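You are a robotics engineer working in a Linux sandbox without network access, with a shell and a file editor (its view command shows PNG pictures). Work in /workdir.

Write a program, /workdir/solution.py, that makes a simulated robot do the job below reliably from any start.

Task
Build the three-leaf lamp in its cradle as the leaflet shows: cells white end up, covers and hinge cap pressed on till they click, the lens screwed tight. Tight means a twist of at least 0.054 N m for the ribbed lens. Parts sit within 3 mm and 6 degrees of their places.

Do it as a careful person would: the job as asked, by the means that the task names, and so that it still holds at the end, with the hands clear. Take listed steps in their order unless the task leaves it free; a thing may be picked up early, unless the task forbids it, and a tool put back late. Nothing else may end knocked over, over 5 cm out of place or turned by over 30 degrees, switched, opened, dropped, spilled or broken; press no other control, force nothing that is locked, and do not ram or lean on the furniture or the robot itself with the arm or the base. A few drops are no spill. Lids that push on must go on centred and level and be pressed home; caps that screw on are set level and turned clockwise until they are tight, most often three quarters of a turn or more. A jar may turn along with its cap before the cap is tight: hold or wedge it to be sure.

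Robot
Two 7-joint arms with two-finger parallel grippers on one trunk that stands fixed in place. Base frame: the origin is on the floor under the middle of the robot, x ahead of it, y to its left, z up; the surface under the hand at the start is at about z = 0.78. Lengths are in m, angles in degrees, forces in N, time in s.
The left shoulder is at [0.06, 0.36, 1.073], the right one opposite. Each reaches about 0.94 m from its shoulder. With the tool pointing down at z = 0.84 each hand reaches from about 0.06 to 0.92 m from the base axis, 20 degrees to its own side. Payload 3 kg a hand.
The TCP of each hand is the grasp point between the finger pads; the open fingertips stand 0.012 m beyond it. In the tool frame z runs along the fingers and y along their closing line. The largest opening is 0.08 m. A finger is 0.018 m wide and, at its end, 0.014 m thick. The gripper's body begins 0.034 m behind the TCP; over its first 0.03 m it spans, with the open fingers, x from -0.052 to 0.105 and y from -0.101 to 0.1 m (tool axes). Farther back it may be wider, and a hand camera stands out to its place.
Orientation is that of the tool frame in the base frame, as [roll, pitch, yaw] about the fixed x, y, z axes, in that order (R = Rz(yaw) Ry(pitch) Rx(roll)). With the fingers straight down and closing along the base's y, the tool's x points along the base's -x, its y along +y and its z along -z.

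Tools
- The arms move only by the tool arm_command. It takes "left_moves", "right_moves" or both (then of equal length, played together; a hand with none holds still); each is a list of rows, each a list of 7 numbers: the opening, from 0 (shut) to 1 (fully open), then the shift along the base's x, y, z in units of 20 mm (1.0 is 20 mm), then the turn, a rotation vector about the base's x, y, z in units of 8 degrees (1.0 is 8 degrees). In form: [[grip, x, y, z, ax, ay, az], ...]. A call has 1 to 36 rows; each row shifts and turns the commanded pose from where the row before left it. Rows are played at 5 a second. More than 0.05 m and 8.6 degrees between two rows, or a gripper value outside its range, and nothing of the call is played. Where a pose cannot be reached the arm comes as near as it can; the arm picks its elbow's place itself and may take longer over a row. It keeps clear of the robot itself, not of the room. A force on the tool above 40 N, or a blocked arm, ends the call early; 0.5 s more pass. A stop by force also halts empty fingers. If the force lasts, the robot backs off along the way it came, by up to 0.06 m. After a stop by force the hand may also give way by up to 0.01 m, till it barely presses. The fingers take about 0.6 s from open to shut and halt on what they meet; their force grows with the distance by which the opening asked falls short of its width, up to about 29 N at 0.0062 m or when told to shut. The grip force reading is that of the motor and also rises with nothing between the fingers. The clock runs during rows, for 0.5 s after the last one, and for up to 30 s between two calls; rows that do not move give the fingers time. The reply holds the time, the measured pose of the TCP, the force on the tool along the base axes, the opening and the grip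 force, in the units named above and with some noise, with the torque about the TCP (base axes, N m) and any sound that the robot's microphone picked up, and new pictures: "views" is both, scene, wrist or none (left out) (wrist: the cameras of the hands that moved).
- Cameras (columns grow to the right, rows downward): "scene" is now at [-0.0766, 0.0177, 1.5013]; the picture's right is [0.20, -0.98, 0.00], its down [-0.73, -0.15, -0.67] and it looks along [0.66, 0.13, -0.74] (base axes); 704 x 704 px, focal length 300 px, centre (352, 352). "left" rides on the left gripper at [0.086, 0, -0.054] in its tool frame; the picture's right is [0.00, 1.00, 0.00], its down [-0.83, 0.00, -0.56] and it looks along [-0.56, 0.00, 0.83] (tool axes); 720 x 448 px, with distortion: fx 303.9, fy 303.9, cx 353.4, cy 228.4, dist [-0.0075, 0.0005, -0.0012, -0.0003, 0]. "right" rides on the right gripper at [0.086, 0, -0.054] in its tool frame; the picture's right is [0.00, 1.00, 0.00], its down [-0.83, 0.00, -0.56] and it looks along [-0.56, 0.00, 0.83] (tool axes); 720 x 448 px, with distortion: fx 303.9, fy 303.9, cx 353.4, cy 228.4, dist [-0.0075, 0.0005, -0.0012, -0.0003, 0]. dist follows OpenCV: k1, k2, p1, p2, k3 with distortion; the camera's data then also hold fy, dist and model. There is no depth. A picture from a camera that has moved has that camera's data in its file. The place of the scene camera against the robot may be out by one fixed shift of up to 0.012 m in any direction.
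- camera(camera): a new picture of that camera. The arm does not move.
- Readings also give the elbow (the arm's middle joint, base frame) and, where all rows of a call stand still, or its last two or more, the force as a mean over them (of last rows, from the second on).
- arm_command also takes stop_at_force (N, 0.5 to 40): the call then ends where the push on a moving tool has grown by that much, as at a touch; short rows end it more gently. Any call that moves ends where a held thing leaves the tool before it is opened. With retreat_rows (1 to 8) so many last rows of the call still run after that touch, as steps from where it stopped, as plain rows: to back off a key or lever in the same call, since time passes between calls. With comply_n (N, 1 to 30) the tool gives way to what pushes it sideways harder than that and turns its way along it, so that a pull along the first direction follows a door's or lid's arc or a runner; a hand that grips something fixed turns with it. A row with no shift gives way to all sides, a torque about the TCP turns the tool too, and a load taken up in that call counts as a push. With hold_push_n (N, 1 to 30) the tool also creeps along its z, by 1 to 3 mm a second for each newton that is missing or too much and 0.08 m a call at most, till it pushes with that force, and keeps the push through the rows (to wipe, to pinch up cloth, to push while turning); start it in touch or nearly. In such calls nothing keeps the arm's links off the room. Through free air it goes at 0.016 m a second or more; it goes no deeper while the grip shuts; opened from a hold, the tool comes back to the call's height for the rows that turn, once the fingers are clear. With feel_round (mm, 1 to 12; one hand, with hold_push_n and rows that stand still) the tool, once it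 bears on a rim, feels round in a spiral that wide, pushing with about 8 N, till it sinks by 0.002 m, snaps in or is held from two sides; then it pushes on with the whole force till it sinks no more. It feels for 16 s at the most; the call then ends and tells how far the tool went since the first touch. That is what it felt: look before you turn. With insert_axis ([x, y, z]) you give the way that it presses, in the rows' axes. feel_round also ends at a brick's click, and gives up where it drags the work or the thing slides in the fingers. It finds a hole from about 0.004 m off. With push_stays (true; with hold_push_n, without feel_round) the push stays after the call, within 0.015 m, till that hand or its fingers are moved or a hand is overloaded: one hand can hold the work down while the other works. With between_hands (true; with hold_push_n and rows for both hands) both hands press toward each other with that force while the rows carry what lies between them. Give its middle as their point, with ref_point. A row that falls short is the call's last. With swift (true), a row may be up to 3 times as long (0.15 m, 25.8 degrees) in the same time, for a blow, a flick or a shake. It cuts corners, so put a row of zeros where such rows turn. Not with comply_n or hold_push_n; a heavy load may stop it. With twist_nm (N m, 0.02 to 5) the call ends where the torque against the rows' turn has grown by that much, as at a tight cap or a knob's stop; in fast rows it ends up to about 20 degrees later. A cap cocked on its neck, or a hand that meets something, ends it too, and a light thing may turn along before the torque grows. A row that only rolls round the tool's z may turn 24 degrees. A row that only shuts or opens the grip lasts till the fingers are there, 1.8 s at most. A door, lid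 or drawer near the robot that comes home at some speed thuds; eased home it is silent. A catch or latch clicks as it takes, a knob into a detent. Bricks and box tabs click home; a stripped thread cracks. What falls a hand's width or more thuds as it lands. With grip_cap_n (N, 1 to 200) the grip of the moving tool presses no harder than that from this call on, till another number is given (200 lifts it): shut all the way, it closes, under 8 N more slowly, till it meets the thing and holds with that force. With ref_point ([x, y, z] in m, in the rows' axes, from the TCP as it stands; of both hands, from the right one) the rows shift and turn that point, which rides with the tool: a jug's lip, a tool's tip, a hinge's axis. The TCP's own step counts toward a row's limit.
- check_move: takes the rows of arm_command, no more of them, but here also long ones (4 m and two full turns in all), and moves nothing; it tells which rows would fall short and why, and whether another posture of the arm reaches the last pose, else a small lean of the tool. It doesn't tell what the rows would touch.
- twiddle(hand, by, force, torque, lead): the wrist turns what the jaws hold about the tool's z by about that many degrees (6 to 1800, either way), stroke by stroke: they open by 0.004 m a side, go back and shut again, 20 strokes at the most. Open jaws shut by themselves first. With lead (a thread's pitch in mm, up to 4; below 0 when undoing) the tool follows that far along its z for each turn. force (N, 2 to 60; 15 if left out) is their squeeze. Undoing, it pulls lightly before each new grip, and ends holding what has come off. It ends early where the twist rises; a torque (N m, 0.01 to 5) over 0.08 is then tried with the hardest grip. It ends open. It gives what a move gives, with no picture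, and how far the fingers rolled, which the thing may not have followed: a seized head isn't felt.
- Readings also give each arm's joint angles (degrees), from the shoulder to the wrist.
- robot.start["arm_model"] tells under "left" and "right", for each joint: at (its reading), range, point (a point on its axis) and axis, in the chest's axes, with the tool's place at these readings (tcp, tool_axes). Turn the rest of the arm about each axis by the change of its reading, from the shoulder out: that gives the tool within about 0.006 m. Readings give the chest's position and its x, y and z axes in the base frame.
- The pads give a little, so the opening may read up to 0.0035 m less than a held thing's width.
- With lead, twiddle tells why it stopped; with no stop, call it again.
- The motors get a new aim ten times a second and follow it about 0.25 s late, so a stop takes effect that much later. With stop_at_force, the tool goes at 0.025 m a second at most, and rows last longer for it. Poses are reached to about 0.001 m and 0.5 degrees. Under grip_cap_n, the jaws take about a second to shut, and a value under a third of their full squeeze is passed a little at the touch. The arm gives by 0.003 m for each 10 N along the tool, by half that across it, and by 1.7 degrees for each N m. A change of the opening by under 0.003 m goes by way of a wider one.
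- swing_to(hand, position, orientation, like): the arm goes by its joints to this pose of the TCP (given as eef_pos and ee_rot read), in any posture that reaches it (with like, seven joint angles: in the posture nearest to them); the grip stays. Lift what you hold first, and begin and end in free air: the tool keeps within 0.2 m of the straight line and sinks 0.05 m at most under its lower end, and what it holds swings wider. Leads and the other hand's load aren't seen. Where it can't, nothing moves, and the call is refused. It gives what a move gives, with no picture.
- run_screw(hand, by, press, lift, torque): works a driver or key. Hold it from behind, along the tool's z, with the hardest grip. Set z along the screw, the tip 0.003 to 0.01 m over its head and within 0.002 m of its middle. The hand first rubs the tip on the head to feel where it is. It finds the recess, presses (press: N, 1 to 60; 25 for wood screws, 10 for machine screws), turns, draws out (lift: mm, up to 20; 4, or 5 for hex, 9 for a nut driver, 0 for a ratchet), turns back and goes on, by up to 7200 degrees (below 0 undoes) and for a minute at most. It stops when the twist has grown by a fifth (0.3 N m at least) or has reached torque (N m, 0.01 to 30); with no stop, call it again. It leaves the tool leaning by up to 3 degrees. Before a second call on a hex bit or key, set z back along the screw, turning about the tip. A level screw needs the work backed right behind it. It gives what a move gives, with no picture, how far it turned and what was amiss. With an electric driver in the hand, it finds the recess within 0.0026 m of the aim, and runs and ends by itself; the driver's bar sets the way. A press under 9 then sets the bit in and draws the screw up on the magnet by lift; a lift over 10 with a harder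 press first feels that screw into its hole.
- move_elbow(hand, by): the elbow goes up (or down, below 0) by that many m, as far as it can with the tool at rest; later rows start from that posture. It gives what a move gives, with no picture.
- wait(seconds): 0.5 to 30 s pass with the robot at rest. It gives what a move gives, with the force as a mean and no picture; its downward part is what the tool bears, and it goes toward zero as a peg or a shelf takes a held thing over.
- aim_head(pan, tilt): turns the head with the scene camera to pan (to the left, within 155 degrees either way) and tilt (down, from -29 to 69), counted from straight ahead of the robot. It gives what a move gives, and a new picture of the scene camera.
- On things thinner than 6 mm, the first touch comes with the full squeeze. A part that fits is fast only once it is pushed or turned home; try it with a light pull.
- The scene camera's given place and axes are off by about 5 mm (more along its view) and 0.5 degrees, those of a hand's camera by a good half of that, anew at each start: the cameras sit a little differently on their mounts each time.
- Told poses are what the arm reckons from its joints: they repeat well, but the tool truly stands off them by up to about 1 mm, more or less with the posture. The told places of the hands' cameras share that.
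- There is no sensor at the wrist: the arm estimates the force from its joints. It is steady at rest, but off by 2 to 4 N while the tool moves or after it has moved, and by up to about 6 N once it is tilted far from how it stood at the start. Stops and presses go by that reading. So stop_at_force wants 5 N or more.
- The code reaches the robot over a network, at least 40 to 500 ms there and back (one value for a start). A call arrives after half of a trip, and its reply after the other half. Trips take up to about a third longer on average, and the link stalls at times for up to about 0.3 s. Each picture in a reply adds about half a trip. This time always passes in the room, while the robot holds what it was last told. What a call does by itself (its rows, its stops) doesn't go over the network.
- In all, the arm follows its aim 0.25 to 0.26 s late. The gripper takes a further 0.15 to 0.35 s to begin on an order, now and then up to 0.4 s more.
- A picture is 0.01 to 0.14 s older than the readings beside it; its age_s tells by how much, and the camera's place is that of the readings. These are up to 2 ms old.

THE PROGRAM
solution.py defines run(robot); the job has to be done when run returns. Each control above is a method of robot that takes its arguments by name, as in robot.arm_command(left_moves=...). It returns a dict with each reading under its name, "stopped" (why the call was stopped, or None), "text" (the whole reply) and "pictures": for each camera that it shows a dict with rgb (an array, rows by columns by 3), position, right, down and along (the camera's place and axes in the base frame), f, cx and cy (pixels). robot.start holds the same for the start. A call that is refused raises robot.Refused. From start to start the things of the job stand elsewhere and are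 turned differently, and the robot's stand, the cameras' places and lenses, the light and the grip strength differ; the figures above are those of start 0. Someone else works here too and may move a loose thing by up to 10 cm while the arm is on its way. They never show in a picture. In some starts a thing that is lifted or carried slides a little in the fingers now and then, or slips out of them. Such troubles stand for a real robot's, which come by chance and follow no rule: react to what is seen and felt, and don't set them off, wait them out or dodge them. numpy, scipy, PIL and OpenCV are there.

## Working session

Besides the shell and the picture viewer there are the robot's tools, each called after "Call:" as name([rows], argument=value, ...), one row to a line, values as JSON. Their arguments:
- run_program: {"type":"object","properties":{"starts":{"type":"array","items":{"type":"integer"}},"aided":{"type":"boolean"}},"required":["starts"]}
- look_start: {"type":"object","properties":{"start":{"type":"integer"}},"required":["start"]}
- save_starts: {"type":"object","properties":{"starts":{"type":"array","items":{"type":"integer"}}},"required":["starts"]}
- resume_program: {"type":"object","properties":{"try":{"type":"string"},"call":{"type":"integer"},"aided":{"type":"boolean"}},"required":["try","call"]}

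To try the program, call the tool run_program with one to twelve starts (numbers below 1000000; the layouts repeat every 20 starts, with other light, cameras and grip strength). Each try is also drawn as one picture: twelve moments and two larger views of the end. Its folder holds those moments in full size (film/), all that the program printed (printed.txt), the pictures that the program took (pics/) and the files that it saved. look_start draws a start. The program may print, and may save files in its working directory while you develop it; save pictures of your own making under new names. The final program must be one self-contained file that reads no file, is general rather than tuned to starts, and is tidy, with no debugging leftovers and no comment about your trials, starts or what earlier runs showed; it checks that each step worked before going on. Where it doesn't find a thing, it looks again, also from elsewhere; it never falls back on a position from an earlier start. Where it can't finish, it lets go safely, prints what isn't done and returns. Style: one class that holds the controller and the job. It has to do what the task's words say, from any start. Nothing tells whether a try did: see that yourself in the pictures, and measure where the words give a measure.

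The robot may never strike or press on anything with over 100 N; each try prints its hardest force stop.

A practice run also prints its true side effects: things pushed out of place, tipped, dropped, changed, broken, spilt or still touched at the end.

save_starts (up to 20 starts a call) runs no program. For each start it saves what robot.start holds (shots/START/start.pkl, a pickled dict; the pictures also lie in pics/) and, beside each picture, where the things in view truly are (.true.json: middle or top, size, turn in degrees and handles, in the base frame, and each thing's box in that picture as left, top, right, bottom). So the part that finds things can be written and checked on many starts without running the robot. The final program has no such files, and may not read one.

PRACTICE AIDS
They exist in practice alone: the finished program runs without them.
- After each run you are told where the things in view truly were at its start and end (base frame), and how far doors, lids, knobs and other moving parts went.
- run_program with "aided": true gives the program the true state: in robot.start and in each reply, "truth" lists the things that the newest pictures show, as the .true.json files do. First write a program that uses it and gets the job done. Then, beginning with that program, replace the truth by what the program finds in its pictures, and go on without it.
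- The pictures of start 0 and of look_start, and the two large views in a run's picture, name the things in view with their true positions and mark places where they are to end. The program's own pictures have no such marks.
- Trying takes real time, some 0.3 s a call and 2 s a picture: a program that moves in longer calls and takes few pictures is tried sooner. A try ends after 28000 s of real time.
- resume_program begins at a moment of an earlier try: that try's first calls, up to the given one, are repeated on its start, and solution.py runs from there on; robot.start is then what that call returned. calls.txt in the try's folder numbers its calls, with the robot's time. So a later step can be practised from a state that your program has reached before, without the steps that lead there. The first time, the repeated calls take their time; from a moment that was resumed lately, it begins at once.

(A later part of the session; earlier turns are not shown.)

Call:
run_program(starts=[1,4,9,0,8,19], aided=true)

```text
start 1: the program ran to its end; ended at 725 s after 400 calls; force stops 0; side effects: none; picture: runs/023_start1/film.png
truly, at the start (base frame, m): orange hub middle [0.739, 0.21, 0.825], turned -70.0 degrees; purple cell middle [0.603, 0.245, 0.813], turned -90.0 degrees; grey leaf middle [0.634, 0.314, 0.794], turned -16.0 degrees; light strip middle [0.597, -0.205, 0.8], turned -90.0 degrees; purple cell middle [0.603, 0.2, 0.813], turned -90.0 degrees; grey leaf middle [0.676, 0.43, 0.786], turned -133.0 degrees; light strip middle [0.675, -0.205, 0.8], turned -90.0 degrees; purple cell middle [0.627, 0.143, 0.813], turned -19.0 degrees; grey leaf middle [0.778, 0.32, 0.794], turned -145.0 degrees; light strip middle [0.753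, -0.205, 0.8], turned -90.0 degrees; opal cover middle [0.564, -0.321, 0.794], turned -20.0 degrees; opal cover middle [0.675, -0.322, 0.794], turned -90.0 degrees; opal cover middle [0.703, -0.466, 0.786], turned 123.0 degrees; orange hinge cap middle [0.743, 0.096, 0.801], turned -90.0 degrees; ribbed lens middle [0.743, -0.092, 0.801], turned -90.0 degrees; battery middle [0.588, -0.631, 0.793], turned -4.0 degrees
truly, at the end (base frame, m): orange hub middle [0.648, 0.006, 0.833], turned 28.0 degrees; grey leaf middle [0.612, 0.07, 0.863], turned 120.0 degrees; grey leaf middle [0.731, -0.001, 0.863], turned -1.0 degrees; grey leaf middle [0.611, -0.068, 0.863], turned -120.0 degrees; opal cover middle [0.738, -0.001, 0.872], turned 0.0 degrees; opal cover middle [0.607, -0.074, 0.872], turned -119.0 degrees; opal cover middle [0.609, 0.075, 0.872], turned 120.0 degrees; orange hinge cap middle [0.651, 0.0, 0.881], turned -108.0 degrees; ribbed lens middle [0.651, 0.0, 0.901], turned -107.0 degrees; battery middle [0.588, -0.631, 0.793], turned -4.0 degrees; driver board middle [0.609, -0.65, 0.786], turned to -0.0 degrees (shut 0.0, open 170.0); driver board middle [0.662, -0.632, 0.786], turned to -0.0 degrees (shut 0.0, open 170.0)
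truly, parts that move: green press button slides from 0 (shut) to 5 (open) mm: -0 at the start, -0 to -0 on the way, -0 at the end; battery lead turns from 0 (shut) to 110 (open) degrees: -0 at the start, -0 to -0 on the way, -0 at the end; driver board turns from 0 (shut) to 170 (open) degrees: -0 at the start, -0 to -0 on the way, -0 at the end; driver board turns from 0 (shut) to 170 (open) degrees: -0 at the start, -0 to -0 on the way, -0 at the end; driver board turns from 0 (shut) to 170 (open) degrees: -0 at the start, -0 to -0 on the way, -0 at the end
setback: the cover is not where it was
the lamp is built

start 4: the program ran to its end; ended at 690 s after 383 calls; force stops 0; side effects: none; picture: runs/023_start4/film.png
truly, at the start (base frame, m): orange hub middle [0.628, 0.16, 0.825], turned -86.0 degrees; purple cell middle [0.637, 0.25, 0.813], turned -156.0 degrees; grey leaf middle [0.497, 0.315, 0.793], turned -74.0 degrees; light strip middle [0.547, -0.255, 0.8], turned -90.0 degrees; purple cell middle [0.553, 0.15, 0.813], turned -90.0 degrees; grey leaf middle [0.657, 0.387, 0.786], turned 2.0 degrees; light strip middle [0.625, -0.255, 0.8], turned -90.0 degrees; purple cell middle [0.553, 0.105, 0.813], turned -90.0 degrees; grey leaf middle [0.773, 0.304, 0.792], turned -41.0 degrees; light strip middle [0.703, -0.255, 0.8], turned -90.0 degrees; opal cover middle [0.57, -0.505, 0.786], turned 150.0 degrees; opal cover middle [0.714, -0.351, 0.794], turned 87.0 degrees; opal cover middle [0.747, -0.444, 0.791], turned 166.0 degrees; orange hinge cap middle [0.693, 0.046, 0.801], turned -90.0 degrees; ribbed lens middle [0.521, -0.372, 0.801], turned -60.0 degrees; lamp cradle middle [0.622, -0.05, 0.825], turned -90.0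 degrees
truly, at the end (base frame, m): orange hub middle [0.598, -0.044, 0.833], turned 29.0 degrees; grey leaf middle [0.68, -0.051, 0.863], turned 0.0 degrees; grey leaf middle [0.562, 0.02, 0.863], turned 120.0 degrees; grey leaf middle [0.561, -0.118, 0.863], turned -120.0 degrees; opal cover middle [0.687, -0.051, 0.872], turned 180.0 degrees; opal cover middle [0.558, -0.124, 0.872], turned 60.0 degrees; opal cover middle [0.559, 0.025, 0.872], turned -60.0 degrees; orange hinge cap middle [0.601, -0.05, 0.881], turned -109.0 degrees; ribbed lens middle [0.601, -0.05, 0.901], turned -32.0 degrees; battery middle [0.538, -0.681, 0.793], turned -4.0 degrees; driver board middle [0.559, -0.7, 0.786], turned to -0.0 degrees (shut 0.0, open 170.0); driver board middle [0.612, -0.682, 0.786], turned to -0.0 degrees (shut 0.0, open 170.0)
truly, parts that move: battery lead turns from 0 (shut) to 110 (open) degrees: -0 at the start, -0 to -0 on the way, -0 at the end; green press button slides from 0 (shut) to 5 (open) mm: -0 at the start, -0 to -0 on the way, -0 at the end; driver board turns from 0 (shut) to 170 (open) degrees: -0 at the start, -0 to -0 on the way, -0 at the end; driver board turns from 0 (shut) to 170 (open) degrees: -0 at the start, -0 to -0 on the way, -0 at the end
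the lamp is built

start 9: the program ran to its end; ended at 404 s after 269 calls; force stops 0; side effects: none; picture: runs/023_start9/film.png
truly, at the start (base frame, m): orange hub middle [0.739, 0.21, 0.825], turned -70.0 degrees; purple cell middle [0.689, 0.285, 0.813], turned -35.0 degrees; grey leaf middle [0.587, 0.386, 0.794], turned 138.0 degrees; light strip middle [0.597, -0.205, 0.8], turned -90.0 degrees; purple cell middle [0.603, 0.2, 0.813], turned -90.0 degrees; grey leaf middle [0.761, 0.397, 0.792], turned 32.0 degrees; light strip middle [0.675, -0.205, 0.8], turned -90.0 degrees; purple cell middle [0.603, 0.155, 0.813], turned -90.0 degrees; grey leaf middle [0.8, 0.314, 0.794], turned -9.0 degrees; light strip middle [0.753, -0.205, 0.8], turned -90.0 degrees; opal cover middle [0.597, -0.322, 0.794], turned -90.0 degrees; opal cover middle [0.773, -0.448, 0.786], turned -137.0 degrees; opal cover middle [0.696, -0.33, 0.794], turned -18.0 degrees; orange hinge cap middle [0.743, 0.096, 0.801], turned -90.0 degrees; ribbed lens middle [0.743, -0.092, 0.801], turned -90.0 degrees; lamp cradle middle [0.672, 0.0, 0.825], turned -90.0 degrees
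truly, at the end (base frame, m): orange hub middle [0.648, 0.006, 0.833], turned 30.0 degrees; purple cell middle [0.637, 0.0, 0.857], turned -105.0 degrees; grey leaf middle [0.73, 0.0, 0.863], turned 0.0 degrees; light strip middle [0.736, 0.0, 0.862], turned 179.0 degrees; purple cell middle [0.659, -0.012, 0.857], turned -89.0 degrees; grey leaf middle [0.611, 0.069, 0.863], turned 120.0 degrees; light strip middle [0.608, 0.075, 0.862], turned -60.0 degrees; purple cell middle [0.659, 0.014, 0.857], turned -92.0 degrees; grey leaf middle [0.611, -0.068, 0.863], turned -121.0 degrees; light strip middle [0.633, -0.15, 0.791], turned 30.0 degrees; opal cover middle [0.597, -0.322, 0.794], turned -90.0 degrees; opal cover middle [0.773, -0.448, 0.786], turned -137.0 degrees; opal cover middle [0.696, -0.33, 0.794], turned -18.0 degrees; orange hinge cap middle [0.743, 0.096, 0.801], turned -90.0 degrees; ribbed lens middle [0.743, -0.092, 0.801], turned -90.0 degrees; lamp cradle middle [0.672, 0.0, 0.825], turned -90.0 degrees
truly, parts that move: battery lead turns from 0 (shut) to 110 (open) degrees: -0 at the start, -0 to -0 on the way, -0 at the end; green press button slides from 0 (shut) to 5 (open) mm: -0 at the start, -0 to -0 on the way, -0 at the end
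setback: the strip slipped out of the fingers
setback: no hand can take the strip to its place
setback: no hand can take the strip to its place
dev stop

start 0: the program ran to its end; ended at 714 s after 402 calls; force stops 0; side effects: none; picture: runs/023_start0/film.png
truly, at the start (base frame, m): orange hub middle [0.7, 0.494, 0.817], turned 157.0 degrees; purple cell middle [0.453, 0.395, 0.813], turned -90.0 degrees; grey leaf middle [0.413, 0.555, 0.786], turned 17.0 degrees; light strip middle [0.447, -0.055, 0.8], turned -90.0 degrees; purple cell middle [0.453, 0.35, 0.813], turned -90.0 degrees; grey leaf middle [0.524, 0.558, 0.791], turned -87.0 degrees; light strip middle [0.525, -0.055, 0.8], turned -90.0 degrees; purple cell middle [0.498, 0.291, 0.813], turned -51.0 degrees; grey leaf middle [0.603, 0.465, 0.794], turned 90.0 degrees; light strip middle [0.603, -0.055, 0.8], turned -90.0 degrees; opal cover middle [0.69, -0.121, 0.786], turned 56.0 degrees; opal cover middle [0.448, -0.157, 0.794], turned 54.0 degrees; opal cover middle [0.586, -0.308, 0.786], turned 34.0 degrees; orange hinge cap middle [0.593, 0.246, 0.801], turned -90.0 degrees; ribbed lens middle [0.593, 0.058, 0.801], turned -90.0 degrees; press ram middle [0.876, -0.296, 1.079], slid to 0.0 (shut 0.0, open 0.105)
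truly, at the end (base frame, m): orange hub middle [0.498, 0.144, 0.833], turned 147.0 degrees; grey leaf middle [0.581, 0.147, 0.863], turned -2.0 degrees; grey leaf middle [0.464, 0.22, 0.863], turned 119.0 degrees; grey leaf middle [0.46, 0.082, 0.863], turned -121.0 degrees; opal cover middle [0.456, 0.077, 0.872], turned 59.0 degrees; opal cover middle [0.588, 0.147, 0.872], turned -2.0 degrees; opal cover middle [0.46, 0.226, 0.872], turned 119.0 degrees; orange hinge cap middle [0.501, 0.149, 0.881], turned -122.0 degrees; ribbed lens middle [0.501, 0.15, 0.901], turned -93.0 degrees; battery middle [0.438, -0.481, 0.793], turned -4.0 degrees; driver board middle [0.459, -0.5, 0.786], turned to -0.0 degrees (shut 0.0, open 170.0); driver board middle [0.431, -0.598, 0.786], turned to -0.0 degrees (shut 0.0, open 170.0); battery middle [0.459, -0.616, 0.793], turned -173.0 degrees; battery middle [0.513, -0.592, 0.793], turned 9.0 degrees; driver board middle [0.512, -0.482, 0.786], turned to -0.0 degrees (shut 0.0, open 170.0); battery middle [0.537, -0.504, 0.793], turned 174.0 degrees
truly, parts that move: press ram slides from 0 (shut) to 105 (open) mm: 0 at the start, 0 to 0 on the way, 0 at the end; green press button slides from 0 (shut) to 5 (open) mm: -0 at the start, -0 to -0 on the way, -0 at the end; battery lead turns from 0 (shut) to 110 (open) degrees: -0 at the start, -0 to -0 on the way, 0 at the end; driver board turns from 0 (shut) to 170 (open) degrees: -0 at the start, -0 to -0 on the way, -0 at the end; driver board turns from 0 (shut) to 170 (open) degrees: -0 at the start, -0 to -0 on the way, -0 at the end; driver board turns from 0 (shut) to 170 (open) degrees: -0 at the start, -0 to -0 on the way, -0 at the end
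the lamp is built

start 8: the program ran to its end; ended at 515 s after 366 calls; force stops 0; side effects: tl leaf3 is still touched; picture: runs/023_start8/film.png
truly, at the start (base frame, m): orange hub middle [0.763, 0.326, 0.817], turned 73.0 degrees; purple cell middle [0.457, 0.465, 0.787], turned 178.0 degrees; grey leaf middle [0.497, 0.365, 0.794], turned 90.0 degrees; light strip middle [0.497, -0.155, 0.8], turned -90.0 degrees; purple cell middle [0.503, 0.25, 0.813], turned -90.0 degrees; grey leaf middle [0.577, 0.404, 0.794], turned -67.0 degrees; light strip middle [0.575, -0.155, 0.8], turned -90.0 degrees; purple cell middle [0.503, 0.205, 0.813], turned -90.0 degrees; grey leaf middle [0.701, 0.477, 0.786], turned -69.0 degrees; light strip middle [0.653, -0.155, 0.8], turned -90.0 degrees; opal cover middle [0.51, -0.255, 0.794], turned -163.0 degrees; opal cover middle [0.496, -0.398, 0.786], turned -159.0 degrees; opal cover middle [0.687, -0.386, 0.786], turned -30.0 degrees; orange hinge cap middle [0.643, 0.146, 0.801], turned -90.0 degrees; ribbed lens middle [0.748, -0.211, 0.793], turned -153.0 degrees; lamp cradle middle [0.572, 0.05, 0.825], turned -90.0 degrees
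truly, at the end (base frame, m): orange hub middle [0.547, 0.046, 0.834], turned 146.0 degrees; purple cell middle [0.556, 0.041, 0.858], turned 89.0 degrees; grey leaf middle [0.629, 0.05, 0.864], turned -1.0 degrees; light strip middle [0.497, -0.155, 0.8], turned -90.0 degrees; purple cell middle [0.535, 0.054, 0.857], turned -160.0 degrees; grey leaf middle [0.576, 0.383, 0.794], turned 150.0 degrees; light strip middle [0.575, -0.155, 0.8], turned -90.0 degrees; purple cell middle [0.558, 0.065, 0.856], turned -98.0 degrees; grey leaf middle [0.511, 0.117, 0.883], turned 119.0 degrees; light strip middle [0.653, -0.155, 0.8], turned -90.0 degrees; opal cover middle [0.51, -0.255, 0.794], turned -163.0 degrees; opal cover middle [0.496, -0.398, 0.786], turned -159.0 degrees; opal cover middle [0.687, -0.386, 0.786], turned -30.0 degrees; orange hinge cap middle [0.643, 0.146, 0.801], turned -90.0 degrees; ribbed lens middle [0.748, -0.211, 0.793], turned -153.0 degrees; lamp cradle middle [0.572, 0.05, 0.825], turned -90.0 degrees
truly, parts that move: battery lead turns from 0 (shut) to 110 (open) degrees: -0 at the start, -0 to -0 on the way, -0 at the end
setback: the cell does not go into its place
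setback: the leaf does not go into its place
setback: the leaf does not go into its place
dev stop

start 19: the program ran to its end; ended at 773 s after 406 calls; force stops 0; side effects: none; picture: runs/023_start19/film.png
truly, at the start (base frame, m): orange hub middle [0.822, 0.226, 0.805], turned -88.0 degrees; purple cell middle [0.553, 0.195, 0.813], turned -90.0 degrees; grey leaf middle [0.539, 0.323, 0.794], turned -153.0 degrees; light strip middle [0.547, -0.255, 0.8], turned -90.0 degrees; purple cell middle [0.553, 0.15, 0.813], turned -90.0 degrees; grey leaf middle [0.625, 0.265, 0.794], turned 90.0 degrees; light strip middle [0.625, -0.255, 0.8], turned -90.0 degrees; purple cell middle [0.553, 0.105, 0.813], turned -90.0 degrees; grey leaf middle [0.732, 0.347, 0.792], turned 43.0 degrees; light strip middle [0.703, -0.255, 0.8], turned -90.0 degrees; opal cover middle [0.582, -0.418, 0.794], turned 69.0 degrees; opal cover middle [0.795, -0.405, 0.787], turned -61.0 degrees; opal cover middle [0.711, -0.356, 0.794], turned 90.0 degrees; orange hinge cap middle [0.693, 0.046, 0.801], turned -90.0 degrees; ribbed lens middle [0.693, -0.142, 0.801], turned -90.0 degrees; lamp cradle middle [0.622, -0.05, 0.825], turned -90.0 degrees
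truly, at the end (base frame, m): orange hub middle [0.597, -0.055, 0.834], turned 147.0 degrees; grey leaf middle [0.681, -0.052, 0.863], turned -1.0 degrees; grey leaf middle [0.563, 0.02, 0.863], turned 121.0 degrees; grey leaf middle [0.56, -0.117, 0.863], turned -120.0 degrees; opal cover middle [0.557, -0.123, 0.872], turned 60.0 degrees; opal cover middle [0.559, 0.026, 0.872], turned 121.0 degrees; opal cover middle [0.687, -0.052, 0.872], turned 0.0 degrees; orange hinge cap middle [0.601, -0.049, 0.881], turned -49.0 degrees; ribbed lens middle [0.601, -0.049, 0.901], turned -122.0 degrees; battery middle [0.538, -0.68, 0.793], turned -4.0 degrees; driver board middle [0.559, -0.7, 0.786], turned to -0.0 degrees (shut 0.0, open 170.0); driver board middle [0.612, -0.682, 0.786], turned to -0.0 degrees (shut 0.0, open 170.0)
truly, parts that move: battery lead turns from 0 (shut) to 110 (open) degrees: -0 at the start, -0 to -0 on the way, -0 at the end; green press button slides from 0 (shut) to 5 (open) mm: -0 at the start, -0 to -0 on the way, -0 at the end; driver board turns from 0 (shut) to 170 (open) degrees: -0 at the start, -0 to -0 on the way, -0 at the end; driver board turns from 0 (shut) to 170 (open) degrees: -0 at the start, -0 to -0 on the way, -0 at the end; driver board turns from 0 (shut) to 170 (open) degrees: -0 at the start, -0 to -0 on the way, -0 at the end
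setback: the fingers did not shut on the cover as they should
the lamp is built
```

```bash
cd /workdir/runs; grep -n -A14 "== install ('strip', 2)" 023_start9/log.txt | cut -c1-260; echo ...; tail -22 023_start9/log.txt | cut -c1-260
```

```text
108:== install ('strip', 2) call 234 t 350.8 cpu 66 v 75
109-  located v77 strip 1.18 flat (752.4 -204.6 796.5 | yaw 90.1 tilt 0.1) e-t [-0.6  0.4 -0.9] y-90.0 t0
110-  plan direct right cost 3.82 grip [ 0.   0.  13.8] [-0. -0. -1.] twist [0. 0. 0.] w 8 open 22 drop 0 cpu 0
111-   #243 arm_command right [ 753.4 -205.3  810.7] F [-1.2, -0.1, 0.6] w 0.022 stop: stopped in row 2 (right hand): F heard: None
112-  grasp v78 (752.4 -204.6 796.4 | yaw 89.9 tilt 0.3) e-t [-0.5  0.4 -1. ] y-90.0 t0 width 7.2
113-   #247 arm_command right [ 645.8 -108.   911.8] F [0.5, -0.5, 0.4] w 0.0 stop: stopped in row 19 (right hand): the held thing left the tool heard: None
114-   miss [ 37.4 -33.8   0.2] [ 0.   0.2 39.3] goal [607.8 -73.7 910.9] lean/yaw [-0.1  0.2  0. ] 150 [-16.0, 34.8, 44.1, 105.5, -30.4, 52.3, -68.3] [0.5, -0.5, 0.4] w 0.0
115-  SETBACK the strip slipped out of the fingers call 247 v 78
116-  located v82 strip 1.00  (631.7 -149.3 794.7 | yaw -150.4 tilt 172.0) e-t [-1.6  0.5  1.1] y30.0 t173
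117-  SETBACK no hand can take the strip to its place call 257 v 82
118-  located v84 strip 1.00  (631.6 -149.6 794.8 | yaw -150.4 tilt 172.1) e-t [-1.7  0.3  1.2] y30.0 t173
119-  SETBACK no hand can take the strip to its place call 263 v 84
120-  located v86 strip 1.00  (631.7 -149.6 794.3 | yaw -150.3 tilt 172.3) e-t [-1.6  0.2  0.8] y30.0 t173
121-  SETBACK no hand can take the strip to its place call 269 v 86
122-final [] real 414
...
  grasp v71 (675.1 -205.3 796.6 | yaw 90.2 tilt 0.2) e-t [ 0.1 -0.3 -0.8] y-90.0 t0 width 7.2
   held v72 change [ 0.6 -0.1 -0.5  0.1  0.1  0.2] to place (0.9 0.5 37.4 | yaw -0.2 tilt 0.2) e-t [-0.6  0.5 -0.5] y-60.0 t0 bias [-0.5  0.6 -0.6] hub [-0.8 -0.2 -0.1]
   held v73 change [-0.1 -0.1  0.1 -0.2  0.  -0.3] to place (0.3 0.2 14.8 | yaw 0.0 tilt 0.1) e-t [-0.2  0.2 -0.1] y-60.0 t0 bias [-0.6  0.4 -0.7] hub [-0.6 -0.2 -0.1]
   #229 arm_command right [608.5  74.9 873.2] F [0.5, 1.3, 1.1] w 0.0072 stop: stopped in row 2 (right hand): F heard: None
   held v74 change [-0.   0.1 -0.1 -0.2  0.2  0. ] to place (1.1 -0.2 -0.4 | yaw -0.5 tilt 0.4) e-t [-0.3  0.2 -0.4] y-60.0 t0 bias [-0.5  0.7 -0.9] hub [-0.6 -0.2 -0.1]
  inspect v75 0.86 (0.9 -0.7 0.2 | yaw -0.4 tilt 0.1) misfit 1.3 0.3 e-t [-0.4  0.6 -0.3] y-60.0 t0 bias [-0.5  0.6 -0.6] hub [-0.9 -0.1 -0.1]
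== install ('strip', 2) call 234 t 350.8 cpu 66 v 75
  located v77 strip 1.18 flat (752.4 -204.6 796.5 | yaw 90.1 tilt 0.1) e-t [-0.6  0.4 -0.9] y-90.0 t0
  plan direct right cost 3.82 grip [ 0.   0.  13.8] [-0. -0. -1.] twist [0. 0. 0.] w 8 open 22 drop 0 cpu 0
   #243 arm_command right [ 753.4 -205.3  810.7] F [-1.2, -0.1, 0.6] w 0.022 stop: stopped in row 2 (right hand): F heard: None
  grasp v78 (752.4 -204.6 796.4 | yaw 89.9 tilt 0.3) e-t [-0.5  0.4 -1. ] y-90.0 t0 width 7.2
   #247 arm_command right [ 645.8 -108.   911.8] F [0.5, -0.5, 0.4] w 0.0 stop: stopped in row 19 (right hand): the held thing left the tool heard: None
   miss [ 37.4 -33.8   0.2] [ 0.   0.2 39.3] goal [607.8 -73.7 910.9] lean/yaw [-0.1  0.2  0. ] 150 [-16.0, 34.8, 44.1, 105.5, -30.4, 52.3, -68.3] [0.5, -0.5, 0.4] w 0.0
  SETBACK the strip slipped out of the fingers call 247 v 78
  located v82 strip 1.00  (631.7 -149.3 794.7 | yaw -150.4 tilt 172.0) e-t [-1.6  0.5  1.1] y30.0 t173
  SETBACK no hand can take the strip to its place call 257 v 82
  located v84 strip 1.00  (631.6 -149.6 794.8 | yaw -150.4 tilt 172.1) e-t [-1.7  0.3  1.2] y30.0 t173
  SETBACK no hand can take the strip to its place call 263 v 84
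  located v86 strip 1.00  (631.7 -149.6 794.3 | yaw -150.3 tilt 172.3) e-t [-1.6  0.2  0.8] y30.0 t173
  SETBACK no hand can take the strip to its place call 269 v 86
final [] real 414
end call 269 t 404.3 cpu 86
```

```bash
cd /workdir/runs; sed -n "/== install ('cell', 2)/,\$p" 023_start8/log.txt | cut -c1-250 | head -120
```

```text
== install ('cell', 2) call 156 t 246.8 cpu 55 v 50
  located v52 cell 0.80 flat (565.7 -88.7 788.0 | yaw -0.6 tilt 0.0) e-t [ 0.8  0.3 -0.8] y68.0 t0
  plan direct right cost 2.56 grip [ 0.  0. 44.] [-0. -0. -1.] twist [0. 0. 0.] w 14 open 28 drop 10 cpu 2
   #166 arm_command right [565.6 -88.9 832.1] F [2.3, 1.1, 2.0] w 0.0275 stop: None heard: None
  grasp v53 (565.1 -88.3 788.2 | yaw -172.7 tilt 0.1) e-t [ 0.2  0.8 -0.6] y68.0 t0 width 13.3
   held v54 change [-0.5 -0.1 -1.1 -0.3  1.3  0. ] to place (0.0 0.9 65.3 | yaw 0.0 tilt 1.5) e-t [-0.2  0.   0.4] y91.0 t1 bias [ 0.1 -0.3  0.1] hub [-0.7 -0.8  0.5]
   held v55 change [ 0.1  0.1 -0.  -0.1  0.1 -0.1] to place (0.2 0.2 40.9 | yaw 0.1 tilt 0.5) e-t [ 0.5 -0.5  0.9] y91.0 t0 bias [ 0.3 -0.4  0.2] hub [-0.8 -0.8  0.4]
   #175 arm_command right [557.4  38.2 885.6] F [0.9, 1.7, 1.6] w 0.0133 stop: None heard: None
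   held v56 change [ 0.2 -0.1 -0.2 -0.2  0.1  0. ] to place (0.1 0.4 10.3 | yaw 0.0 tilt 0.4) e-t [-0.  -0.3  0.4] y91.0 t1 bias [ 0.4 -0.4  0.3] hub [-1.6 -0.5 -1.4]
  inspect v57 0.76 (-0.2 -0.6 0.2 | yaw -0.0 tilt 0.4) misfit 1.1 0.3 e-t [ 0.   0.8 -0.1] y92.0 t0 bias [ 0.4 -0.2  0.4] hub [ 0.4 -0.1 -0.6]
== install ('leaf', 0) call 180 t 285.8 cpu 60 v 57
  located v59 leaf 0.97 flat (497.2 372.0 788.0 | yaw -89.9 tilt 0.1) e-t [0.2 0.7 0.5] y90.0 t0
  plan direct left cost 2.17 grip [-0.   0.  14.5] [ 0.  0. -1.] twist [0. 0. 0.] w 40 open 54 drop 0 cpu 0
   #190 arm_command left [496.4 371.1 802.5] F [-1.3, 1.2, 1.0] w 0.0534 stop: None heard: None
  grasp v60 (497.2 371.6 788.3 | yaw -89.9 tilt 0.1) e-t [0.2 0.3 0.8] y90.0 t0 width 39.1
   held v61 change [ 0.3 -0.1 -0.5 -0.3  0.1 -0. ] to place (-0.1 -0.6 35.2 | yaw -0.1 tilt 0.5) e-t [-0.2  0.4  0.9] y0.0 t0 bias [-0.4  0.2  0.1] hub [ 0.4 -0.1 -0.6]
   held v62 change [-0.  -0.   0.2  0.2  0.3  0.1] to place (-0.2 0.4 11.7 | yaw -0.2 tilt 0.6) e-t [-0.2  0.3  0.3] y0.0 t0 bias [-0.1  0.2 -0.3] hub [ 0.4 -0.1 -0.6]
   #199 arm_command left [635.8  50.  871.4] F [0.1, 1.1, 1.1] w 0.0391 stop: stopped in row 2 (left hand): F heard: None
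   held v63 change [ 0.1  0.  -0.   0.1 -0.   0. ] to place (-0.4 -0.1 -0.1 | yaw -0.3 tilt 0.1) e-t [ 0.1 -0.1  0.6] y0.0 t0 bias [ 0.2 -0.1 -0.2] hub [ 0.4 -0.1 -0.6]
  inspect v64 0.74 (-0.9 -0.0 -0.2 | yaw -0.1 tilt 0.5) misfit 0.9 0.2 e-t [ 0.1 -0.2  0.4] y0.0 t0 bias [-0.3  0.  -0.1] hub [ 0.2 -0.5 -0.5]
== install ('leaf', 1) call 204 t 324.6 cpu 65 v 64
  located v66 leaf 0.99 flat (578.7 398.1 787.9 | yaw 112.7 tilt 0.0) e-t [-0.8 -0.1  0.4] y-67.0 t0
  plan direct left cost 3.56 grip [21.   0.  14.5] [ 0.  0. -1.] twist [0. 0. 0.] w 40 open 54 drop 0 cpu 1
   #213 arm_command left [571.3 418.1 803. ] F [-0.2, 1.2, 1.2] w 0.0541 stop: None heard: None
  grasp v67 (578.6 398.6 788.0 | yaw 112.8 tilt 0.1) e-t [-0.8  0.4  0.5] y-67.0 t0 width 39.4
   held v68 change [ 0.3 -0.1 -0.3 -0.1  0.2  0.2] to place (-1.2 -0.1 35.7 | yaw 0.3 tilt 0.4) e-t [-0.1 -0.2  0.3] y120.0 t0 bias [0.  0.2 0.4] hub [ 0.2 -0.5 -0.5]
   held v69 change [ 0.   0.   0.1  0.2  0.1 -0. ] to place (-1.3 -0.2 12.3 | yaw -0.2 tilt 0.2) e-t [-0.2 -0.2 -0. ] y120.0 t1 bias [0.1 0.2 0.5] hub [ 0.2 -0.5 -0.5]
   #222 arm_command left [518.4 105.3 877.7] F [-0.1, -0.7, 2.1] w 0.0391 stop: stopped in row 1 (left hand): F heard: None
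   held v70 change [ 0.  -0.1 -0.1 -0.3 -0.1  0. ] to place (-1.0 -0.2 6.6 | yaw -0.2 tilt 0.2) e-t [-0.1 -0.4  0.3] y120.0 t1 bias [-0.   0.3  0.4] hub [ 0.2 -0.5 -0.5]
   held v71 change [ 0.   0.   0.1  0.3  0.1 -0. ] to place (0.2 -0.3 11.9 | yaw 0.3 tilt 0.1) e-t [-0.5 -0.5  0.5] y120.0 t1 bias [-0.4  0.3  0.6] hub [ 0.2 -0.5 -0.5]
   #228 arm_command left [519.3 104.2 879.2] F [-0.2, 0.9, 0.4] w 0.0391 stop: stopped in row 1 (left hand): F heard: None
   held v72 change [-0.   0.  -0.   0.1 -0.   0. ] to place (0.3 -0.3 8.3 | yaw 0.3 tilt 0.2) e-t [-0.4 -0.6 -0.1] y120.0 t1 bias [-0.1  0.3  0.5] hub [ 0.2 -0.5 -0.5]
   held v73 change [ 0.  -0.  -0.  -0.2  0.  -0. ] to place (0.9 0.5 11.9 | yaw -0.1 tilt 0.4) e-t [-0.6  0.2  0.6] y120.0 t1 bias [-0.2  0.2  0.5] hub [ 0.2 -0.5 -0.5]
   #234 arm_command left [520.5 103.9 879.2] F [-0.4, 0.7, 0.4] w 0.0391 stop: stopped in row 1 (left hand): F heard: None
   held v74 change [0.  0.  0.  0.1 0.1 0. ] to place (1.0 0.7 8.1 | yaw -0.1 tilt 0.2) e-t [-0.3  0.3  0.7] y120.0 t1 bias [-0.3  0.3  0.3] hub [ 0.2 -0.5 -0.5]
   held v75 change [-0.  -0.  -0.   0.  -0.1  0. ] to place (-1.2 0.3 11.8 | yaw -0.2 tilt 0.3) e-t [ 0.2 -0.   0.5] y120.0 t1 bias [-0.4  0.1  0.4] hub [ 0.2 -0.5 -0.5]
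   #240 arm_command left [518.9 105.6 879. ] F [-0.3, 0.5, 1.0] w 0.0391 stop: stopped in row 1 (left hand): F heard: None
   held v76 change [ 0.   0.1  0.1  0.4  0.1 -0. ] to place (-1.2 0.3 7.7 | yaw -0.2 tilt 0.3) e-t [0.3 0.  0.4] y120.0 t1 bias [-0.1  0.4  0.2] hub [ 0.2 -0.5 -0.5]
   held v77 change [ 0.  -0.1 -0.  -0.4 -0.1  0. ] to place (0.2 0.9 11.8 | yaw -0.2 tilt 0.3) e-t [-0.6  0.1  0.5] y120.0 t1 bias [0.  0.2 0.3] hub [ 0.2 -0.5 -0.5]
   #246 arm_command left [519.5 104.8 879.3] F [-0.3, 2.1, 1.1] w 0.0391 stop: stopped in row 1 (left hand): F heard: None
   held v78 change [-0.   0.  -0.   0.1 -0.  -0. ] to place (-0.5 0.0 8.3 | yaw 0.3 tilt 0.4) e-t [-0.6  0.2  1. ] y120.0 t0 bias [-0.4  0.4  0.3] hub [ 0.2 -0.5 -0.5]
   held v79 change [ 0.1 -0.1 -0.  -0.5 -0.1  0. ] to place (0.0 -1.2 11.7 | yaw 0.3 tilt 0.4) e-t [-0.4  0.1  0.3] y120.0 t0 bias [-0.2  0.2  0.5] hub [ 0.2 -0.5 -0.5]
   #252 arm_command left [519.  104.3 879.2] F [-0.7, 1.2, 1.1] w 0.0391 stop: stopped in row 1 (left hand): F heard: None
   held v80 change [-0.   0.1  0.1  0.3  0.1 -0. ] to place (0.3 -0.8 7.8 | yaw 0.3 tilt 0.2) e-t [0.1 0.2 0.5] y120.0 t1 bias [-0.2 -0.1  0.1] hub [ 0.2 -0.5 -0.5]
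  SETBACK the leaf does not go into its place call 254 v 80
  set down
   held v81 change [-0.   0.1 -0.2 -0.  -0.2 -0.1] to place (-0.5 0.1 44.7 | yaw -0.1 tilt 0.3) e-t [-0.5  0.2  0.2] y150.0 t1 bias [-0.2 -0.1  0.1] hub [ 0.2 -0.5 -0.5]
   #263 arm_command left [588.9 375.  802.3] F [-1.5, 0.1, 1.3] w 0.0391 stop: stopped in row 2 (left hand): F heard: None
   at (570.1 385.6 788.4 | yaw -30.1 tilt 0.3)
  located v83 leaf 1.13 flat (703.1 471.8 780.0 | yaw 111.3 tilt 0.0) e-t [-0.2  0.7  0.5] y-69.0 t0
  plan direct left cost 3.09 grip [-0.   0.  14.5] [ 0.  0. -1.] twist [0. 0. 0.] w 40 open 54 drop 0 cpu 0
   #274 arm_command left [703.1 471.8 794.3] F [0.7, 0.4, 0.2] w 0.0541 stop: None heard: None
  grasp v84 (702.9 471.5 780.3 | yaw 111.1 tilt 0.0) e-t [-0.3  0.4  0.8] y-69.0 t0 width 39.1
   held v85 change [-0.4 -0.1 -0.6 -0.4  0.1  0.1] to place (-0.2 -0.4 35.6 | yaw 0.0 tilt 0.3) e-t [ 0.1 -0.2  0.3] y120.0 t0 bias [-0.2  0.3  0.2] hub [ 0.2 -0.5 -0.5]
   held v86 change [-0.1  0.   0.   0.1  0.1 -0. ] to place (0.0 -0.3 12.4 | yaw 0.0 tilt 0.3) e-t [ 0.3 -0.4  0. ] y120.0 t0 bias [-0.2  0.3  0.3] hub [ 0.2 -0.5 -0.5]
   #283 arm_command left [508.7 123.2 878.8] F [1.4, 0.7, 1.8] w 0.0391 stop: stopped in row 1 (left hand): F heard: None
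   held v87 change [ 0.1  0.  -0.1  0.2 -0.1  0. ] to place (0.2 -0.0 8.2 | yaw 0.0 tilt 0.1) e-t [-0.4 -0.4  0.9] y120.0 t0 bias [-0.3  0.2  0.4] hub [ 0.2 -0.5 -0.5]
   held v88 change [-0.1 -0.   0.  -0.2 -0.  -0. ] to place (-0.1 -0.1 11.5 | yaw 0.0 tilt 0.4) e-t [ 0.4 -0.2  0.1] y120.0 t0 bias [-0.2  0.2  0.2] hub [ 0.2 -0.5 -0.5]
   #289 arm_command left [508.5 122.9 878.8] F [0.2, 0.7, 1.2] w 0.0391 stop: stopped in row 1 (left hand): F heard: None
   held v89 change [ 0.1  0.  -0.1  0.3 -0.1  0. ] to place (0.3 -0.4 8.1 | yaw 0.0 tilt 0.4) e-t [0.4 0.4 0.8] y120.0 t1 bias [-0.3  0.3  0.3] hub [ 0.2 -0.5 -0.5]
   held v90 change [-0.1  0.   0.  -0.  -0.  -0. ] to place (1.0 -0.5 11.8 | yaw -0.0 tilt 0.3) e-t [-0.3 -0.3  0.5] y120.0 t0 bias [-0.2  0.2  0.4] hub [ 0.2 -0.5 -0.5]
   #295 arm_command left [508.6 123.1 879. ] F [-0.2, 0.5, 0.5] w 0.0391 stop: stopped in row 1 (left hand): F heard: None
   held v91 change [ 0.1 -0.  -0.  -0.   0.   0. ] to place (0.0 0.0 8.4 | yaw -0.1 tilt 0.2) e-t [-0.4 -0.3  0. ] y120.0 t0 bias [-0.2  0.4  0.4] hub [ 0.2 -0.5 -0.5]
   held v92 change [-0.1  0.   0.  -0.  -0.  -0. ] to place (-0.7 0.3 11.9 | yaw -0.0 tilt 0.3) e-t [-0.5 -0.4  0.6] y120.0 t1 bias [-0.2  0.4  0.3] hub [ 0.2 -0.5 -0.5]
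   #301 arm_command left [508.2 124.2 878.7] F [0.6, 0.4, 0.6] w 0.0391 stop: stopped in row 1 (left hand): F heard: None
   held v93 change [ 0.1 -0.  -0.  -0.1 -0.3  0. ] to place (-0.8 0.0 7.9 | yaw -0.1 tilt 0.5) e-t [ 0.2 -0.4  0.6] y120.0 t1 bias [-0.2  0.1  0.2] hub [ 0.2 -0.5 -0.5]
   held v94 change [-0.1 -0.   0.1 -0.2  0.1 -0. ] to place (-0.4 1.0 12.1 | yaw 0.1 tilt 0.4) e-t [ 0.2  0.7 -0.2] y120.0 t0 bias [-0.4  0.4  0.1] hub [ 0.2 -0.5 -0.5]
   #307 arm_command left [510.1 123.3 878.9] F [-0.6, 1.4, 1.6] w 0.0391 stop: stopped in row 1 (left hand): F heard: None
   held v95 change [ 0.1  0.  -0.   0.3 -0.1  0. ] to place (0.7 1.0 8.2 | yaw 0.0 tilt 0.4) e-t [-0.1 -0.3  0.8] y120.0 t1 bias [-0.4  0.1  0.3] hub [ 0.2 -0.5 -0.5]
   held v96 change [-0.1 -0.1  0.  -0.6 -0.  -0.1] to place (-0.5 -0.5 12.4 | yaw 0.1 tilt 0.7) e-t [-0.2 -0.   0. ] y120.0 t0 bias [-0.4  0.1  0.3] hub [ 0.2 -0.5 -0.5]
   #313 arm_command left [508.3 123.1 879. ] F [-1.0, 0.5, 0.7] w 0.0391 stop: stopped in row 1 (left hand): F heard: None
   held v97 change [ 0.1  0.1 -0.1  0.7 -0.   0. ] to place (-0.0 -0.5 8.2 | yaw 0.1 tilt 0.6) e-t [0.2 0.6 0.9] y120.0 t1 bias [-0.2  0.3  0.2] hub [ 0.2 -0.5 -0.5]
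  SETBACK the leaf does not go into its place call 315 v 97
  set down
  set down
  set down
   held v98 change [-0.  -0.   0.1 -0.  -0.1 -0. ] to place (0.0 -0.7 35.4 | yaw -0.0 tilt 0.1) e-t [0.  0.4 1.1] y120.0 t0 bias [-0.3  0.1  0.5] hub [ 0.2 -0.5 -0.5]
   held v99 change [-0.  -0.  -0.  -0.4  0.1 -0. ] to place (-0.4 -0.1 11.5 | yaw 0.0 tilt 0.3) e-t [0.3 0.1 0.2] y120.0 t0 bias [-0.2  0.4  0.4] hub [ 0.2 -0.5 -0.5]
   #334 arm_command left [508.5 123.5 878.7] F [-0.1, 1.4, 2.0] w 0.0391 stop: stopped in row 1 (left hand): F heard: None
   held v100 change [ 0.1  0.  -0.1  0.5  0.   0.1] to place (-0.1 0.0 8.1 | yaw -0.1 tilt 0.4) e-t [ 0.6 -0.1  0.8] y120.0 t0 bias [-0.   0.1  0.4] hub [ 0.2 -0.5 -0.5]
   held v101 change [-0.  -0.   0.  -0.2  0.  -0. ] to place (-0.2 -0.2 11.9 | yaw -0.0 tilt 0.1) e-t [ 0.3 -0.1  0.5] y120.0 t0 bias [-0.3  0.1  0.4] hub [ 0.2 -0.5 -0.5]
   #340 arm_command left [508.4 123.2 879. ] F [-0.2, 0.7, 1.5] w 0.0391 stop: stopped in row 1 (left hand): F heard: None
   held v102 change [ 0.   0.  -0.1  0.  -0.1 -0. ] to place (0.0 -0.1 8.2 | yaw 0.0 tilt 0.0) e-t [ 0.5 -0.3  0.8] y120.0 t0 bias [-0.   0.2  0.1] hub [ 0.2 -0.5 -0.5]
   held v103 change [-0.1 -0.   0.1 -0.2  0.  -0. ] to place (1.2 0.2 11.6 | yaw 0.0 tilt 0.1) e-t [ 0.4 -0.1  0.3] y120.0 t0 bias [-0.6  0.4  0.2] hub [ 0.2 -0.5 -0.5]
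   #346 arm_command left [509.8 122.5 878.5] F [-0.8, 0.7, 0.7] w 0.0391 stop: stopped in row 1 (left hand): F heard: None
   held v104 change [ 0.2 -0.  -0.   0.  -0.3  0. ] to place (1.3 0.6 8.0 | yaw 0.0 tilt 0.4) e-t [-0.3  0.   0.7] y120.0 t1 bias [-0.2  0.2  0.5] hub [ 0.2 -0.5 -0.5]
   held v105 change [ 0.1 -0.  -0.  -0.1  0.  -0. ] to place (-1.2 -0.1 11.8 | yaw 0.0 tilt 0.4) e-t [-0.1 -0.2  0.5] y120.0 t1 bias [-0.3  0.4  0.3] hub [ 0.2 -0.5 -0.5]
   #352 arm_command left [508.7 123.9 878.7] F [-0.2, 2.3, 0.7] w 0.0391 stop: stopped in row 1 (left hand): F heard: None
   held v106 change [-0.   0.   0.   0.2 -0.1  0. ] to place (-0.6 0.1 8.1 | yaw -0.0 tilt 0.5) e-t [0.4 0.4 0.7] y120.0 t1 bias [-0.3  0.2  0.3] hub [ 0.2 -0.5 -0.5]
   held v107 change [-0.1  0.   0.  -0.   0.   0. ] to place (-0.0 1.0 12.0 | yaw -0.0 tilt 0.3) e-t [-0.6  0.3  0.6] y120.0 t0 bias [-0.4  0.3  0.3] hub [ 0.2 -0.5 -0.5]
   #358 arm_command left [509.6 123.4 878.8] F [-0.6, -0.2, 1.3] w 0.0391 stop: stopped in row 1 (left hand): F heard: None
   held v108 change [ 0.  -0.  -0.  -0.  -0.1 -0.1] to place (0.5 0.9 8.2 | yaw 0.0 tilt 0.3) e-t [-0.4 -0.2  0.9] y120.0 t0 bias [-0.2  0.1  0.4] hub [ 0.2 -0.5 -0.5]
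   held v109 change [-0.  -0.   0.  -0.2  0.1  0. ] to place (-0.2 -1.4 11.9 | yaw -0.4 tilt 0.1) e-t [0.2 0.3 0.5] y119.0 t0 bias [-0.4  0.5  0. ] hub [ 0.2 -0.5 -0.5]
   #364 arm_command left [507.9 122.7 879. ] F [0.6, 0.4, 1.0] w 0.0391 stop: stopped in row 1 (left hand): F heard: None
   held v110 change [ 0.1  0.1 -0.1  0.4 -0.1  0. ] to place (0.3 -0.9 8.3 | yaw -0.4 tilt 0.3) e-t [-0.1  0.1 -0.1] y119.0 t0 bias [-0.1  0.1  0.2] hub [ 0.2 -0.5 -0.5]
  SETBACK the leaf does not go into its place call 366 v 110
final [] real 521
end call 366 t 515.2 cpu 85
```

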